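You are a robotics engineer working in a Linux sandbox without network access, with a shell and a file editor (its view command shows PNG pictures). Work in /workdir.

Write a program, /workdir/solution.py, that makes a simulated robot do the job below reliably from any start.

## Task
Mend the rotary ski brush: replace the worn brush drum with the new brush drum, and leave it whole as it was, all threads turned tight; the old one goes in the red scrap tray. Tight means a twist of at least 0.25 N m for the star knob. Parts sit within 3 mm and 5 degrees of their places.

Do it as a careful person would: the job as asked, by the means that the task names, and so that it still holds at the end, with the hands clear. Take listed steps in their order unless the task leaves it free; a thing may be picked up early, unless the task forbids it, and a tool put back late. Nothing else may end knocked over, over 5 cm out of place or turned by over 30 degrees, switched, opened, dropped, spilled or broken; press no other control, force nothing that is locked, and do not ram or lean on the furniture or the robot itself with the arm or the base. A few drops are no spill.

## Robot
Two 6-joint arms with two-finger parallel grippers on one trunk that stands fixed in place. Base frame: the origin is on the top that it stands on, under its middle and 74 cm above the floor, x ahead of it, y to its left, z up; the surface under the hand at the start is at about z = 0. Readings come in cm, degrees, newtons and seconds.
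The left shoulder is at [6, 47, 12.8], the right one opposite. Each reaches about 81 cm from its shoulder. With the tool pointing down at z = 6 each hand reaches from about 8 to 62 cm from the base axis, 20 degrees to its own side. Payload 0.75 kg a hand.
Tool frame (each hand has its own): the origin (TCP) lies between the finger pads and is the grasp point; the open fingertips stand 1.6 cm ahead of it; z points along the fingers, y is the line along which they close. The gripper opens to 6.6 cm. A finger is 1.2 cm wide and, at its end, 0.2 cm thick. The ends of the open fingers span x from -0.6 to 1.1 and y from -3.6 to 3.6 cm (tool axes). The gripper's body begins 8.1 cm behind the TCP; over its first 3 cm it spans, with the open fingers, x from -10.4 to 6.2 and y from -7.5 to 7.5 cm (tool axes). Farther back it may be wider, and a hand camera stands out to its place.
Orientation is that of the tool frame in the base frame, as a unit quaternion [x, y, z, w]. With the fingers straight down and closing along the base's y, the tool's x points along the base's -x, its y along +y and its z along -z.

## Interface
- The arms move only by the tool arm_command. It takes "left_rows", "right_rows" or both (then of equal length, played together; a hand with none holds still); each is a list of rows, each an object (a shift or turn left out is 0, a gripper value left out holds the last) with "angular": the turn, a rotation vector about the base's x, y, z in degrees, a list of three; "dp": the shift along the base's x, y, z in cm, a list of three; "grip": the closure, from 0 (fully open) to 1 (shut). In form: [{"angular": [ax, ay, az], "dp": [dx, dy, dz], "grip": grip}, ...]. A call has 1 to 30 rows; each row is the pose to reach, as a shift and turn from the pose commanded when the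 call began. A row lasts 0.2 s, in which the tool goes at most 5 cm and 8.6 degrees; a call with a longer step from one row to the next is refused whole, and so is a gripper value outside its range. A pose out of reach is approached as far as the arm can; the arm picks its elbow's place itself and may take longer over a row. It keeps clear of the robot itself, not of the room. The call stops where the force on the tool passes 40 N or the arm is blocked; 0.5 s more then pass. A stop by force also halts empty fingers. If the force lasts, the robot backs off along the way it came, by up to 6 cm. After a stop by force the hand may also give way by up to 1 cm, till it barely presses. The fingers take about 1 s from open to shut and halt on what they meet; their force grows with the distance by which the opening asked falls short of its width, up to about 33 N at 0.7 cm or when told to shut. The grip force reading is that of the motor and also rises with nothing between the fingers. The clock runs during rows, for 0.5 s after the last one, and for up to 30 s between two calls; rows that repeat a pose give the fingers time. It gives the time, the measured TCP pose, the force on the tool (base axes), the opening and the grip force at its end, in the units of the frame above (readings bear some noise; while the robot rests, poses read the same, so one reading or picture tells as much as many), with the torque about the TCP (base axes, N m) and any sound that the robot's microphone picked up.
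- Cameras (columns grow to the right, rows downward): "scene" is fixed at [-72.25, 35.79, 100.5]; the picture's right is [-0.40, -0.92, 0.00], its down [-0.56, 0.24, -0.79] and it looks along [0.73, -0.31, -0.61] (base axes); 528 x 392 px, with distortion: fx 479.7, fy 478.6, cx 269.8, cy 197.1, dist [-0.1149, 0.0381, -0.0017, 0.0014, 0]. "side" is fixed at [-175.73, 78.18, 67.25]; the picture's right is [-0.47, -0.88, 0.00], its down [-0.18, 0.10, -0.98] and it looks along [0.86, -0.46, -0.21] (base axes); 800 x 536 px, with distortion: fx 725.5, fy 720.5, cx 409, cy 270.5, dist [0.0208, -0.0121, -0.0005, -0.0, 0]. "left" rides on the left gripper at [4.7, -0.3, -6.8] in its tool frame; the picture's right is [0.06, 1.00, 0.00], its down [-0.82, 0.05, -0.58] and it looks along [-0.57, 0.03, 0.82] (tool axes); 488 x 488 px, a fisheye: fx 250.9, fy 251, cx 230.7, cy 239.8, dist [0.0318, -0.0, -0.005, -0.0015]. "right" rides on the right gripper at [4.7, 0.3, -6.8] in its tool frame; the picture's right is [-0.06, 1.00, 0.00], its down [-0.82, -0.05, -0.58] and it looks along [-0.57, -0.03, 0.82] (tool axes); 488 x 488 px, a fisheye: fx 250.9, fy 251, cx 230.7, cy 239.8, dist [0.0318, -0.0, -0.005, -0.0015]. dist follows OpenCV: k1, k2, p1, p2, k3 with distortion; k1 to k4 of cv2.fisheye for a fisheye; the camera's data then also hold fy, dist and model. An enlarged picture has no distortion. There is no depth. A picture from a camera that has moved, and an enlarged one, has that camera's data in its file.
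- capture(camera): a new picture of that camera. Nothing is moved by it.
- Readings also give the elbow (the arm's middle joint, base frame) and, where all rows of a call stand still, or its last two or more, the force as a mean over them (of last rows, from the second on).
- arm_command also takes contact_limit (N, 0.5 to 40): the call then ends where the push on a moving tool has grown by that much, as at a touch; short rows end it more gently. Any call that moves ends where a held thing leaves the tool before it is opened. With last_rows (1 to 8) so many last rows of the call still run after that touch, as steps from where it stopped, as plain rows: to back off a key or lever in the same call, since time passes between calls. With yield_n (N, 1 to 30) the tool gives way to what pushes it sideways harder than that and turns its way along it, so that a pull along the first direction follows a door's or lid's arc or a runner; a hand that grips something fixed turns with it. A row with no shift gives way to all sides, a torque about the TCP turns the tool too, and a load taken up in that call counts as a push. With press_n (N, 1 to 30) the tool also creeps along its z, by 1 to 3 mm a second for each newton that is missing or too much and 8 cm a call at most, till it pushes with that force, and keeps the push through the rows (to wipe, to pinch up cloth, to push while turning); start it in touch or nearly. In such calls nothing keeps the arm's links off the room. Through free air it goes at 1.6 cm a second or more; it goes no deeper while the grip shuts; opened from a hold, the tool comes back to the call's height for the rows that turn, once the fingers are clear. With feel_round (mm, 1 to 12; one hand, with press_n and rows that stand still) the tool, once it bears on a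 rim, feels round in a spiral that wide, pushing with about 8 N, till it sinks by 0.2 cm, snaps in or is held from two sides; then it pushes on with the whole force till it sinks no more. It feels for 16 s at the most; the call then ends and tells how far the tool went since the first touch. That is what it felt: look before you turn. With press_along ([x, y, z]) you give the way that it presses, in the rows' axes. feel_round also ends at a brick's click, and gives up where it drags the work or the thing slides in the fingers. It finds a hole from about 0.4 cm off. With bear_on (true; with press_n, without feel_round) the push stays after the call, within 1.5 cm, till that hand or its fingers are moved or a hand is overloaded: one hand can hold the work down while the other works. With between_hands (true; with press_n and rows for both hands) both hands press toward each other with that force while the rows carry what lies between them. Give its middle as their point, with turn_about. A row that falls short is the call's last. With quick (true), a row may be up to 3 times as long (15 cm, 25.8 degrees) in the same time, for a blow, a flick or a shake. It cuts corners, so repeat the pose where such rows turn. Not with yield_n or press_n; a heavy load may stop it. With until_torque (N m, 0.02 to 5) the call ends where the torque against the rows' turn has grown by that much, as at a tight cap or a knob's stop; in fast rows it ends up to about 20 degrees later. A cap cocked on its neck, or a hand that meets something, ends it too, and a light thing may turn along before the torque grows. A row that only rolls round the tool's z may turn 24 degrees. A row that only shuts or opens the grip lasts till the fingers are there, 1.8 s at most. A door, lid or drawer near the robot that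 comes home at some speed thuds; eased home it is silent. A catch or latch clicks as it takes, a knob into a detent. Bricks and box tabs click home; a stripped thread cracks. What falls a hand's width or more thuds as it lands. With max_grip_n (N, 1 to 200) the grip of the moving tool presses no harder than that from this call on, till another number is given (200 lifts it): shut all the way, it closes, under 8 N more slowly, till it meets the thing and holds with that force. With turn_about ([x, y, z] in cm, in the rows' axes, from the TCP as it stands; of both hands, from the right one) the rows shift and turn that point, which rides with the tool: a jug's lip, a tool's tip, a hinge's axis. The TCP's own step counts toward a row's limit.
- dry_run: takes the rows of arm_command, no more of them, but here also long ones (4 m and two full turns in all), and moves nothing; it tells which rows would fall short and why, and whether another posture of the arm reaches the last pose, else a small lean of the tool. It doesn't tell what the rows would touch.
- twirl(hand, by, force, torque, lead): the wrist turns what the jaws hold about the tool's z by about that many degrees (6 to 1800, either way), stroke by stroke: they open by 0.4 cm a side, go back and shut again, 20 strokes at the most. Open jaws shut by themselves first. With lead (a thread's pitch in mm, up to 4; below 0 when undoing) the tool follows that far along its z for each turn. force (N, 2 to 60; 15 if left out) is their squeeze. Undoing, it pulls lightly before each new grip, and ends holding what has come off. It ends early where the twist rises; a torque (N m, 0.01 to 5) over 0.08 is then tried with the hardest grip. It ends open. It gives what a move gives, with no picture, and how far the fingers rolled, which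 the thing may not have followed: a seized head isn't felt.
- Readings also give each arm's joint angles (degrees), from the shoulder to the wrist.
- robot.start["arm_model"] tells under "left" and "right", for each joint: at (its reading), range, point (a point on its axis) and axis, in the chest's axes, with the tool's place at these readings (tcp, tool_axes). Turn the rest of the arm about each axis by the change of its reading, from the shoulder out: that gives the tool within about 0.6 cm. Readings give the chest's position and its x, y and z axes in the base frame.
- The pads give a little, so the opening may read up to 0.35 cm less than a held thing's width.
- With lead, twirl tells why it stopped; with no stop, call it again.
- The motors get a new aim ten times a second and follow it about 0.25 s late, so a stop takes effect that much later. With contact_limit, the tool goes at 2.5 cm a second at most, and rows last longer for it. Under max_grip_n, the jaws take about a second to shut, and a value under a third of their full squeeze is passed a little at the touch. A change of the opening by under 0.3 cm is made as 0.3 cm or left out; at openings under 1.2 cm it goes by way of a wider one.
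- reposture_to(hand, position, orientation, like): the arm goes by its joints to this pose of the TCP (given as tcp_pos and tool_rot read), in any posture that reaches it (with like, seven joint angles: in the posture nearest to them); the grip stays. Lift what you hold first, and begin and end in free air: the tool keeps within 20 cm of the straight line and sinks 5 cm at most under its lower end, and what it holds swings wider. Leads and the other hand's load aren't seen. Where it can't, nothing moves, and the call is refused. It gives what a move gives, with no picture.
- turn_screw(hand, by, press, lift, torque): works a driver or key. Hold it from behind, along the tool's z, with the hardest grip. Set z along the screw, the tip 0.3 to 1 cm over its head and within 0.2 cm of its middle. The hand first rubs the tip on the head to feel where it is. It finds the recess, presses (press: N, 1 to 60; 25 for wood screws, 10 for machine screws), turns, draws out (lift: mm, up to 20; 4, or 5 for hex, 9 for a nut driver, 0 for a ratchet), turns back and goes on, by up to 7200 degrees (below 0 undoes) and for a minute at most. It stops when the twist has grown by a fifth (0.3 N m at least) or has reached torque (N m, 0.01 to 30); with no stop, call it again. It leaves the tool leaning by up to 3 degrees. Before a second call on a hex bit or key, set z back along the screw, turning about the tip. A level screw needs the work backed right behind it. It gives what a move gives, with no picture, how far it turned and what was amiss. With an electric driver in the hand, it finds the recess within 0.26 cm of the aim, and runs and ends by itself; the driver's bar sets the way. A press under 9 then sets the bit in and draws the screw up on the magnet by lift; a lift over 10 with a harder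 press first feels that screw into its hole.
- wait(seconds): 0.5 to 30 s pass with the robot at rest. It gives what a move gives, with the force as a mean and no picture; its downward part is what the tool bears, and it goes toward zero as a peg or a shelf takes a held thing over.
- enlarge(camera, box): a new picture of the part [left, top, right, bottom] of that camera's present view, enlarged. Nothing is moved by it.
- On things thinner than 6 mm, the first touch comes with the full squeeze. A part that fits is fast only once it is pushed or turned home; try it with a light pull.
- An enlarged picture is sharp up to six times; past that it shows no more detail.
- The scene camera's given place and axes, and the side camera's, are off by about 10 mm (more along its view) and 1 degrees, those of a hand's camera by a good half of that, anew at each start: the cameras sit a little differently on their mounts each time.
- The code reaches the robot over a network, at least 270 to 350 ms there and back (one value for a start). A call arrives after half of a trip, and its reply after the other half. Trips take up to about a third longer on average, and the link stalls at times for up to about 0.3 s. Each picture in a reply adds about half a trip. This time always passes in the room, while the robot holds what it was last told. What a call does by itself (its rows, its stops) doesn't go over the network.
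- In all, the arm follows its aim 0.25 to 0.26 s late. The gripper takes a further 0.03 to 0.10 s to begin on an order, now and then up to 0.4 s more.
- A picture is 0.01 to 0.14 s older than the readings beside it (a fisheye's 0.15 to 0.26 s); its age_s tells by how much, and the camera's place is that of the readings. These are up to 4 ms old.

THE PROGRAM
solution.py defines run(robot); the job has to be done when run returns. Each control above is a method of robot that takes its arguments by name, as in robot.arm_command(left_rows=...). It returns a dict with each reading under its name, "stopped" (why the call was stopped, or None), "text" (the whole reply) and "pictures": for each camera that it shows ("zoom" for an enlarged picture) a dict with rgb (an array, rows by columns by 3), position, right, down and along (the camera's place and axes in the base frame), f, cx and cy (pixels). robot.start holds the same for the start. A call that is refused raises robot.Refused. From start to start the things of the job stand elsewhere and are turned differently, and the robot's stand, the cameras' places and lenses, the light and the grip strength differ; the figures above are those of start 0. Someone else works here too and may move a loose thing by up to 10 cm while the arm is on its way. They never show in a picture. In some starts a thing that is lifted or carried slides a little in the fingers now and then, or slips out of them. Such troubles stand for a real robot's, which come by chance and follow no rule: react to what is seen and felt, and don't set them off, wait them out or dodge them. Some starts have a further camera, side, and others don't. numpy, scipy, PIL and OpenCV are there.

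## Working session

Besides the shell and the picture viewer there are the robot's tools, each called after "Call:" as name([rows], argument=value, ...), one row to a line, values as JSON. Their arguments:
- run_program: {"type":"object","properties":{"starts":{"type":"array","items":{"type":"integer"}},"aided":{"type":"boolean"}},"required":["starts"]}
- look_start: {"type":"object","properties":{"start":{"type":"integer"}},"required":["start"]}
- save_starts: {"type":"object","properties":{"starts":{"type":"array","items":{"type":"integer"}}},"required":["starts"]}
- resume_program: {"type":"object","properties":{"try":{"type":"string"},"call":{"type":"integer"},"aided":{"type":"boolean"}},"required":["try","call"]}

Start 0 reads:
t: 0.0
left_tcp_pos: [29.28, 41.2, 30.92]
left_tool_rot: [0.001, 1.0, 0.004, -0.009]
left_wrist_force: [0.4, -0.3, 0.3]
left_wrist_torque: [-0.01, -0.01, 0.02]
left_grip_width: 6.59
left_gripper_force: 0.0
left_joint angles: [14.1, -19.9, 0.0, 94.7, -0.1, 106.2, 14.0]
left_elbow: [1.52, 48.11, 42.99]
right_tcp_pos: [33.08, -45.22, 31.47]
right_tool_rot: [0.0, 1.0, 0.0, -0.009]
right_wrist_force: [0.2, -0.3, 0.3]
right_wrist_torque: [0.01, -0.01, 0.02]
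right_grip_width: 6.59
right_gripper_force: 0.1
right_joint angles: [3.7, -13.9, 0.0, 88.2, 0.1, 106.7, 3.6]
right_elbow: [4.59, -47.09, 43.39]
chest position: [-0.01, -0.01, 12.82]
chest axes: [[1.0, 0.0002, 0.0], [-0.0002, 1.0, 0.0], [0.0, 0.0, 1.0]]
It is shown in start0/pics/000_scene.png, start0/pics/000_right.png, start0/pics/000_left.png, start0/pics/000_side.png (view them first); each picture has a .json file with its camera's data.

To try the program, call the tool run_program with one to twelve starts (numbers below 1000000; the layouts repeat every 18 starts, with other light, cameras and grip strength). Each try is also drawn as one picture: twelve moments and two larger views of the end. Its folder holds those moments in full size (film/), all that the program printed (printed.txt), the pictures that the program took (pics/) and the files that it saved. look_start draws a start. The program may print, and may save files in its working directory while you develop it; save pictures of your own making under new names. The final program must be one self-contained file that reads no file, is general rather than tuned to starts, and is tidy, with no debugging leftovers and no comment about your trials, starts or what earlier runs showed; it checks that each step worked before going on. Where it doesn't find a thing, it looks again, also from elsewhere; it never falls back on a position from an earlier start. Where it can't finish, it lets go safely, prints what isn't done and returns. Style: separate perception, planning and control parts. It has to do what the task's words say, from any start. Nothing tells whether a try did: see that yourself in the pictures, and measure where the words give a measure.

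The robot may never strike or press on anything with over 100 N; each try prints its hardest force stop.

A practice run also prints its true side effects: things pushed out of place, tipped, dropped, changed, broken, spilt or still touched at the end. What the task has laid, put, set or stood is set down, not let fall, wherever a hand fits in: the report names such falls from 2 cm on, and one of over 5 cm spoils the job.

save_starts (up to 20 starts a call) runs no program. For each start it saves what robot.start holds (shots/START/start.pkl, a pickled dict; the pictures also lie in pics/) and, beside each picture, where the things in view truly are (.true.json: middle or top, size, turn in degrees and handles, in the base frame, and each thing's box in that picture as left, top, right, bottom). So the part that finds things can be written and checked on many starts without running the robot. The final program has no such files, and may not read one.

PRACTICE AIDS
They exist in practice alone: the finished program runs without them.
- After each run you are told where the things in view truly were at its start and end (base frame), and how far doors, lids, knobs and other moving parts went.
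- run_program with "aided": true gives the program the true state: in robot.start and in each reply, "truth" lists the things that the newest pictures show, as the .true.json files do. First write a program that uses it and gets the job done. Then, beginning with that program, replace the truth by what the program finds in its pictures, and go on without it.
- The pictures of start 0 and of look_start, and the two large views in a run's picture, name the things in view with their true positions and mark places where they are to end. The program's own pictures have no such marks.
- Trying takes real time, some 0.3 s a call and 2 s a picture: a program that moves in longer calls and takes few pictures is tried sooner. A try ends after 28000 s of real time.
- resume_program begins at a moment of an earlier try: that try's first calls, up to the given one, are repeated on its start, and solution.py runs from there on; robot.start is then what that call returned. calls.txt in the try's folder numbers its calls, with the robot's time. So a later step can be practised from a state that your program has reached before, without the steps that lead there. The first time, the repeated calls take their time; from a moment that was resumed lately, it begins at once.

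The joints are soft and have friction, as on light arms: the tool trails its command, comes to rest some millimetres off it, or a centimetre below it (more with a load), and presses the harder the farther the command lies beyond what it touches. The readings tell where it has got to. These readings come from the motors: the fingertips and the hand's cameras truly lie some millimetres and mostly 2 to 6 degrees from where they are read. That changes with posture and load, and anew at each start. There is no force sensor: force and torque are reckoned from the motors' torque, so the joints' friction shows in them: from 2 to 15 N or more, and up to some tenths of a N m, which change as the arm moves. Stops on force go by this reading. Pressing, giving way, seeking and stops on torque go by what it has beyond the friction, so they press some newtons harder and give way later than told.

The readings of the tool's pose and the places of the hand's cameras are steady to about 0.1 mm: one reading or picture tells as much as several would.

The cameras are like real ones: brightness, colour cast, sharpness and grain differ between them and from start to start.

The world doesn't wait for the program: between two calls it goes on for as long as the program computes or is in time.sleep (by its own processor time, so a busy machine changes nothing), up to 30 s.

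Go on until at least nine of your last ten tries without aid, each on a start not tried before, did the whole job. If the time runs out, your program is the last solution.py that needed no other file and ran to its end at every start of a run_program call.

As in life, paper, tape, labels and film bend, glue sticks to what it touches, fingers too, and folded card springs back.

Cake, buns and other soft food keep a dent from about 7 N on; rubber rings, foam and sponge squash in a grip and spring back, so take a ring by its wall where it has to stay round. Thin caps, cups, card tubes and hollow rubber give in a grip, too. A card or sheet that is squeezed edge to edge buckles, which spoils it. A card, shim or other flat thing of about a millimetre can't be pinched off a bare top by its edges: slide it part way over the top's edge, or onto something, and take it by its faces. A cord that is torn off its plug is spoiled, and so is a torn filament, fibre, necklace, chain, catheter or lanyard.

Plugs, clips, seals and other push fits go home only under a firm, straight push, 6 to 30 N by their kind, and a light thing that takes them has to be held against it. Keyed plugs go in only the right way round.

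```bash
cd /workdir; ls -laR . | head -50; cat start0/pics/*.json; nproc; free -g; python3 -c "import cv2, scipy, numpy; print(cv2.__version__, scipy.__version__, numpy.__version__)"
```

```text
.:
total 16
drwxr-xr-x  4 agent agent 4096 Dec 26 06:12 .
drwxr-xr-x 22 root  root  4096 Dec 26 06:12 ..
drwxr-xr-x  2 agent agent 4096 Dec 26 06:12 pics
drwxr-xr-x  3 agent agent 4096 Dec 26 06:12 start0

./pics:
total 8
drwxr-xr-x 2 agent agent 4096 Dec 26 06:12 .
drwxr-xr-x 4 agent agent 4096 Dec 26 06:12 ..

./start0:
total 12
drwxr-xr-x 3 agent agent 4096 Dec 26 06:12 .
drwxr-xr-x 4 agent agent 4096 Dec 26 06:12 ..
drwxr-xr-x 2 agent agent 4096 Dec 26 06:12 pics

./start0/pics:
total 1464
drwxr-xr-x 2 agent agent   4096 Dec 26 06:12 .
drwxr-xr-x 3 agent agent   4096 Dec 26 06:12 ..
-rw-r--r-- 1 agent agent    268 Jan  1  1970 000_left.json
-rw-r--r-- 1 agent agent 286663 Jan  1  1970 000_left.png
-rw-r--r-- 1 agent agent    271 Jan  1  1970 000_right.json
-rw-r--r-- 1 agent agent 277131 Jan  1  1970 000_right.png
-rw-r--r-- 1 agent agent    274 Jan  1  1970 000_scene.json
-rw-r--r-- 1 agent agent 283743 Jan  1  1970 000_scene.png
-rw-r--r-- 1 agent agent    275 Jan  1  1970 000_side.json
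-rw-r--r-- 1 agent agent 620410 Jan  1  1970 000_side.png
{"position": [24.55, 40.87, 37.83], "right": [-0.0597, 0.9981, 0.0078], "down": [0.8261, 0.045, 0.5616], "along": [0.5602, 0.0399, -0.8274], "f": 250.9, "cx": 230.7, "cy": 239.8, "fy": 251.0, "dist": [0.0318, -0.0, -0.005, -0.0015], "model": "fisheye", "age_s": 0.162}{"position": [28.48, -44.94, 38.44], "right": [0.0582, 0.9983, -0.0003], "down": [0.8263, -0.048, 0.5611], "along": [0.5602, -0.0328, -0.8277], "f": 250.9, "cx": 230.7, "cy": 239.8, "fy": 251.0, "dist": [0.0318, -0.0, -0.005, -0.0015], "model": "fisheye", "age_s": 0.153}{"position": [-72.25, 35.79, 100.5], "right": [-0.396, -0.9182, 0.0], "down": [-0.5611, 0.242, -0.7916], "along": [0.7269, -0.3135, -0.6111], "f": 479.7, "cx": 269.8, "cy": 197.1, "fy": 478.6, "dist": [-0.1149, 0.0381, -0.0017, 0.0014, 0], "model": "radial", "age_s": 0.119}{"position": [-175.73, 78.18, 67.25], "right": [-0.4703, -0.8825, 0.0], "down": [-0.1835, 0.0978, -0.9781], "along": [0.8632, -0.4601, -0.2079], "f": 725.5, "cx": 409.0, "cy": 270.5, "fy": 720.5, "dist": [0.0208, -0.0121, -0.0005, -0.0, 0], "model": "radial", "age_s": 0.085}2
               total        used        free      shared  buff/cache   available
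Mem:               3           0           3           0           0           3
Swap:              0           0           0
4.12.0 1.16.1 2.3.5
```

View /workdir/start0/pics/000_scene.png

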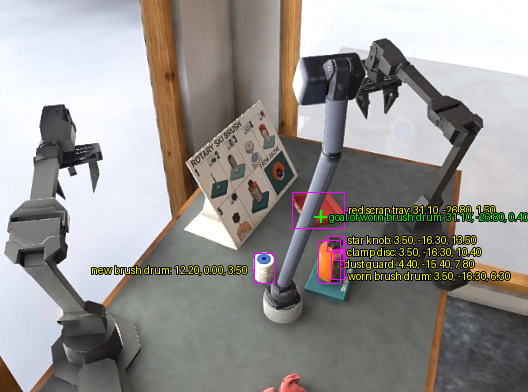

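View /workdir/start0/pics/000_right.png

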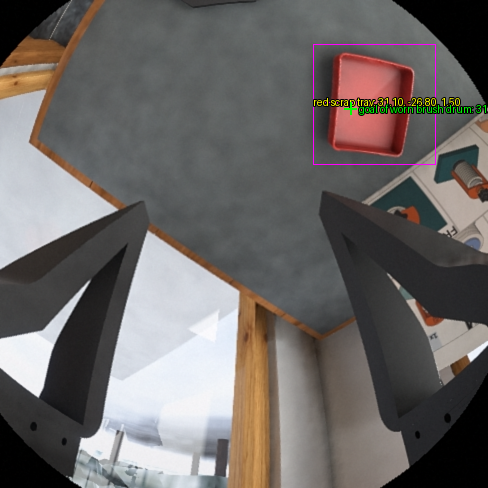

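View /workdir/start0/pics/000_left.png

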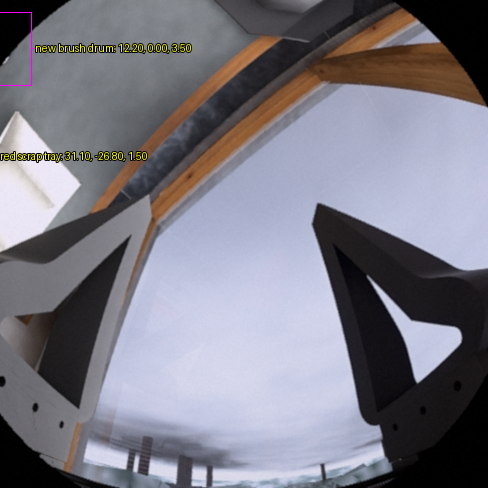

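View /workdir/start0/pics/000_side.png

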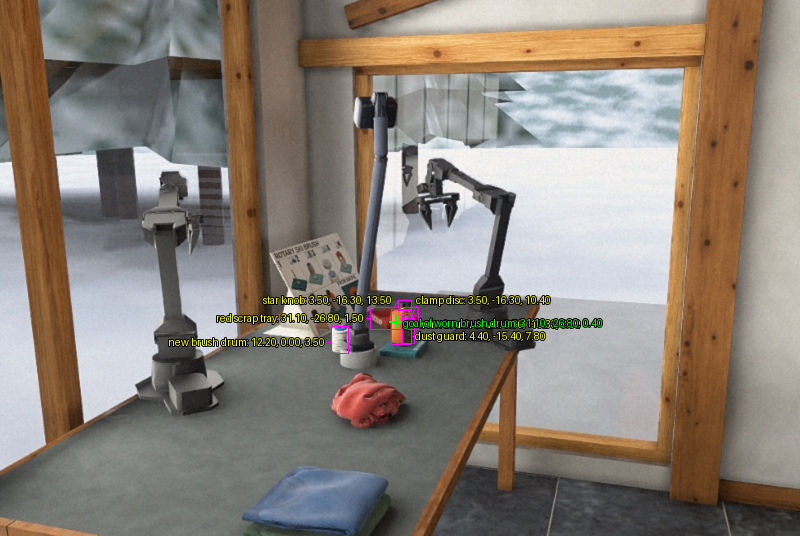

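Call:
save_starts(starts=[0,1,2,3,4,5,6,7,8,9,10,11,12,13,14,15,16,17])

```text
shots/0: start.pkl, pics/000_scene.true.json, pics/000_right.true.json, pics/000_left.true.json, pics/000_side.true.json
shots/1: start.pkl, pics/000_scene.true.json, pics/000_right.true.json, pics/000_left.true.json, pics/000_side.true.json
shots/2: start.pkl, pics/000_scene.true.json, pics/000_right.true.json, pics/000_left.true.json, pics/000_side.true.json
shots/3: start.pkl, pics/000_scene.true.json, pics/000_right.true.json, pics/000_left.true.json, pics/000_side.true.json
shots/4: start.pkl, pics/000_scene.true.json, pics/000_right.true.json, pics/000_left.true.json, pics/000_side.true.json
shots/5: start.pkl, pics/000_scene.true.json, pics/000_right.true.json, pics/000_left.true.json, pics/000_side.true.json
shots/6: start.pkl, pics/000_scene.true.json, pics/000_right.true.json, pics/000_left.true.json, pics/000_side.true.json
shots/7: start.pkl, pics/000_scene.true.json, pics/000_right.true.json, pics/000_left.true.json, pics/000_side.true.json
shots/8: start.pkl, pics/000_scene.true.json, pics/000_right.true.json, pics/000_left.true.json, pics/000_side.true.json
shots/9: start.pkl, pics/000_scene.true.json, pics/000_right.true.json, pics/000_left.true.json, pics/000_side.true.json
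shots/10: start.pkl, pics/000_scene.true.json, pics/000_right.true.json, pics/000_left.true.json, pics/000_side.true.json
shots/11: start.pkl, pics/000_scene.true.json, pics/000_right.true.json, pics/000_left.true.json, pics/000_side.true.json
shots/12: start.pkl, pics/000_scene.true.json, pics/000_right.true.json, pics/000_left.true.json, pics/000_side.true.json
shots/13: start.pkl, pics/000_scene.true.json, pics/000_right.true.json, pics/000_left.true.json, pics/000_side.true.json
shots/14: start.pkl, pics/000_scene.true.json, pics/000_right.true.json, pics/000_left.true.json, pics/000_side.true.json
shots/15: start.pkl, pics/000_scene.true.json, pics/000_right.true.json, pics/000_left.true.json, pics/000_side.true.json
shots/16: start.pkl, pics/000_scene.true.json, pics/000_right.true.json, pics/000_left.true.json, pics/000_side.true.json
shots/17: start.pkl, pics/000_scene.true.json, pics/000_right.true.json, pics/000_left.true.json, pics/000_side.true.json
```

Call:
look_start(start=1)

```text
t: 0.0
left_tcp_pos: [30.04, 46.96, 32.44]
left_tool_rot: [0.001, 1.0, 0.001, -0.008]
left_wrist_force: [-0.7, 0.1, 0.5]
left_wrist_torque: [0.01, -0.03, 0.03]
left_grip_width: 6.6
left_gripper_force: 0.0
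left_joint angles: [0.2, -19.1, 0.0, 91.0, -0.1, 109.0, 0.0]
left_elbow: [1.8, 47.0, 43.1]
right_tcp_pos: [30.0, -47.02, 31.79]
right_tool_rot: [-0.002, 1.0, -0.002, -0.008]
right_wrist_force: [0.7, -0.3, 0.0]
right_wrist_torque: [0.0, -0.02, 0.01]
right_grip_width: 6.6
right_gripper_force: 0.2
right_joint angles: [0.1, -19.5, 0.0, 92.6, -0.2, 107.8, -0.3]
right_elbow: [1.6, -47.03, 43.09]
chest position: [0.0, -0.01, 12.79]
chest axes: [[1.0, 0.0, 0.0], [0.0, 1.0, 0.0], [0.0, 0.0, 1.0]]
pictures: runs/002_start1/pics/000_scene.png, runs/002_start1/pics/000_right.png, runs/002_start1/pics/000_left.png, runs/002_start1/pics/000_side.png
```

```bash
cd /workdir; ls -R shots/0 runs; cat shots/0/pics/000_scene.true.json; echo; python3 -c "
import pickle,pprint
d=pickle.load(open('shots/0/start.pkl','rb'))
for k,v in d.items():
    if k=='pictures':
        for c,p in v.items(): print(c,{a:(b if a!='rgb' else b.shape) for a,b in p.items()})
    else: print(k, v)
"
```

```text
runs:
002_start1

runs/002_start1:
pics

runs/002_start1/pics:
000_left.json
000_left.png
000_right.json
000_right.png
000_scene.json
000_scene.png
000_side.json
000_side.png

shots/0:
pics
start.pkl

shots/0/pics:
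000_left.json
000_left.png
000_left.true.json
000_right.json
000_right.png
000_right.true.json
000_scene.json
000_scene.png
000_scene.true.json
000_side.json
000_side.png
000_side.true.json
{"time_s": 0.0, "things": [{"name": "new brush drum", "centre": [12.2, 0.0, 3.5], "size": [5.4, 5.3, 7.0], "yaw": -148.0, "tilt": 0, "foot_top_z": [0.0, 7.0], "box": [254, 253, 274, 283]}, {"name": "clamp disc", "centre": [3.5, -16.3, 10.4], "size": [4.4, 4.4, 1.2], "yaw": -45.0, "tilt": 0, "foot_top_z": [9.8, 11.0], "box": [334, 249, 343, 260]}, {"name": "dust guard", "centre": [4.4, -15.4, 7.8], "size": [7.8, 5.4, 9.2], "yaw": -45.0, "tilt": 0, "foot_top_z": [3.2, 12.4], "box": [318, 240, 340, 283]}, {"name": "star knob", "centre": [3.5, -16.3, 13.5], "size": [4.2, 3.6, 2.3], "yaw": -45.0, "tilt": 0, "foot_top_z": [12.4, 14.7], "box": [327, 236, 344, 251]}, {"name": "worn brush drum", "centre": [3.5, -16.3, 6.3], "size": [5.4, 5.3, 7.0], "yaw": -45.0, "tilt": 0, "foot_top_z": [2.8, 9.8], "box": [331, 253, 344, 279]}, {"name": "scrap", "top": [31.1, -26.8, 0.4], "size": [13.4, 11.4], "yaw": 177.0}, {"name": "red scrap tray", "centre": [31.1, -26.8, 1.5], "size": [14.0, 12.0, 3.0], "yaw": 177.0, "tilt": 0, "foot_top_z": [0.0, 3.0], "box": [292, 192, 344, 228]}]}
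stopped None
text t: 0.0
left_tcp_pos: [29.28, 41.2, 30.92]
left_tool_rot: [0.001, 1.0, 0.004, -0.009]
left_wrist_force: [0.4, -0.3, 0.3]
left_wrist_torque: [-0.01, -0.01, 0.02]
left_grip_width: 6.59
left_gripper_force: 0.0
left_joint angles: [14.1, -19.9, 0.0, 94.7, -0.1, 106.2, 14.0]
left_elbow: [1.52, 48.11, 42.99]
right_tcp_pos: [33.08, -45.22, 31.47]
right_tool_rot: [0.0, 1.0, 0.0, -0.009]
right_wrist_force: [0.2, -0.3, 0.3]
right_wrist_torque: [0.01, -0.01, 0.02]
right_grip_width: 6.59
right_gripper_force: 0.1
right_joint angles: [3.7, -13.9, 0.0, 88.2, 0.1, 106.7, 3.6]
right_elbow: [4.59, -47.09, 43.39]
chest position: [-0.01, -0.01, 12.82]
chest axes: [[1.0, 0.0002, 0.0], [-0.0002, 1.0, 0.0], [0.0, 0.0, 1.0]]
t 0.0
left_tcp_pos [29.28, 41.2, 30.92]
left_tool_rot [0.001, 1.0, 0.004, -0.009]
left_wrist_force [0.4, -0.3, 0.3]
left_wrist_torque [-0.01, -0.01, 0.02]
left_grip_width 6.59
left_gripper_force 0.0
left_joint angles [14.1, -19.9, 0.0, 94.7, -0.1, 106.2, 14.0]
left_elbow [1.52, 48.11, 42.99]
right_tcp_pos [33.08, -45.22, 31.47]
right_tool_rot [0.0, 1.0, 0.0, -0.009]
right_wrist_force [0.2, -0.3, 0.3]
right_wrist_torque [0.01, -0.01, 0.02]
right_grip_width 6.59
right_gripper_force 0.1
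right_joint angles [3.7, -13.9, 0.0, 88.2, 0.1, 106.7, 3.6]
right_elbow [4.59, -47.09, 43.39]
chest position [-0.01, -0.01, 12.82]
chest axes [[1.0, 0.0002, 0.0], [-0.0002, 1.0, 0.0], [0.0, 0.0, 1.0]]
scene {'position': array([-72.25,  35.79, 100.5 ]), 'right': array([-0.396 , -0.9182,  0.    ]), 'down': array([-0.5611,  0.242 , -0.7916]), 'along': array([ 0.7269, -0.3135, -0.6111]), 'f': 479.7, 'cx': 269.8, 'cy': 197.1, 'fy': 478.6, 'dist': array([-0.1149,  0.0381, -0.0017,  0.0014,  0.    ]), 'model': 'radial', 'age_s': 0.119, 'rgb': (392, 528, 3)}
right {'position': array([ 28.48, -44.94,  38.44]), 'right': array([ 5.820e-02,  9.983e-01, -3.000e-04]), 'down': array([ 0.8263, -0.048 ,  0.5611]), 'along': array([ 0.5602, -0.0328, -0.8277]), 'f': 250.9, 'cx': 230.7, 'cy': 239.8, 'fy': 251.0, 'dist': array([ 0.0318, -0.    , -0.005 , -0.0015]), 'model': 'fisheye', 'age_s': 0.153, 'rgb': (488, 488, 3)}
left {'position': array([24.55, 40.87, 37.83]), 'right': array([-0.0597,  0.9981,  0.0078]), 'down': array([0.8261, 0.045 , 0.5616]), 'along': array([ 0.5602,  0.0399, -0.8274]), 'f': 250.9, 'cx': 230.7, 'cy': 239.8, 'fy': 251.0, 'dist': array([ 0.0318, -0.    , -0.005 , -0.0015]), 'model': 'fisheye', 'age_s': 0.162, 'rgb': (488, 488, 3)}
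side {'position': array([-175.73,   78.18,   67.25]), 'right': array([-0.4703, -0.8825,  0.    ]), 'down': array([-0.1835,  0.0978, -0.9781]), 'along': array([ 0.8632, -0.4601, -0.2079]), 'f': 725.5, 'cx': 409.0, 'cy': 270.5, 'fy': 720.5, 'dist': array([ 0.0208, -0.0121, -0.0005, -0.    ,  0.    ]), 'model': 'radial', 'age_s': 0.085, 'rgb': (536, 800, 3)}
arm_model {'left': {'at': [14.11, -19.88, 0.0, 94.72, -0.1, 106.23, 13.97], 'range': [[-175.0, 175.0], [-104.0, 70.0], [0.0, 0.0], [2.0, 178.0], [-175.0, 175.0], [-105.0, 126.0], [-175.0, 175.0]], 'point': [[6.0, 47.0, -4.8], [6.0, 47.0, 0.0], [6.0, 47.0, 0.0], [1.54, 48.12, 30.24], [20.26, 43.42, 35.47], [29.62, 41.06, 38.09], [29.44, 41.13, 27.61]], 'axis': [[0.0, 0.0, -1.0], [0.2437, 0.9699, 0.0], [0.0, 0.0, 0.0], [0.2437, 0.9699, 0.0], [-0.9361, 0.2352, -0.2615], [0.2433, 0.97, 0.0017], [0.0177, -0.0062, 0.9998]], 'slides': [False, False, False, False, False, False, False], 'tcp': [29.28, 41.19, 18.12], 'tool_axes': [[-0.9999, 0.0011, 0.0169], [0.0012, 1.0, 0.0062], [-0.0169, 0.0062, -0.9998]]}, 'right': {'at': [3.69, -13.88, 0.0, 88.25, 0.07, 106.66, 3.63], 'range': [[-175.0, 175.0], [-104.0, 70.0], [0.0, 0.0], [2.0, 178.0], [-175.0, 175.0], [-105.0, 126.0], [-175.0, 175.0]], 'point': [[6.0, -47.0, -4.8], [6.0, -47.0, 0.0], [6.0, -47.0, 0.0], [4.59, -47.09, 30.56], [23.81, -45.85, 35.95], [33.42, -45.23, 38.64], [33.23, -45.23, 28.17]], 'axis': [[0.0, 0.0, 1.0], [-0.0644, 0.9979, 0.0], [0.0, 0.0, 0.0], [-0.0644, 0.9979, 0.0], [0.961, 0.062, 0.2695], [-0.0647, 0.9979, 0.0012], [-0.0178, 0.0, -0.9998]], 'slides': [False, False, False, False, False, False, False], 'tcp': [33.07, -45.23, 18.67], 'tool_axes': [[-0.9999, -0.0006, 0.017], [-0.0006, 1.0, 0.0], [-0.017, 0.0, -0.9999]]}}
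```

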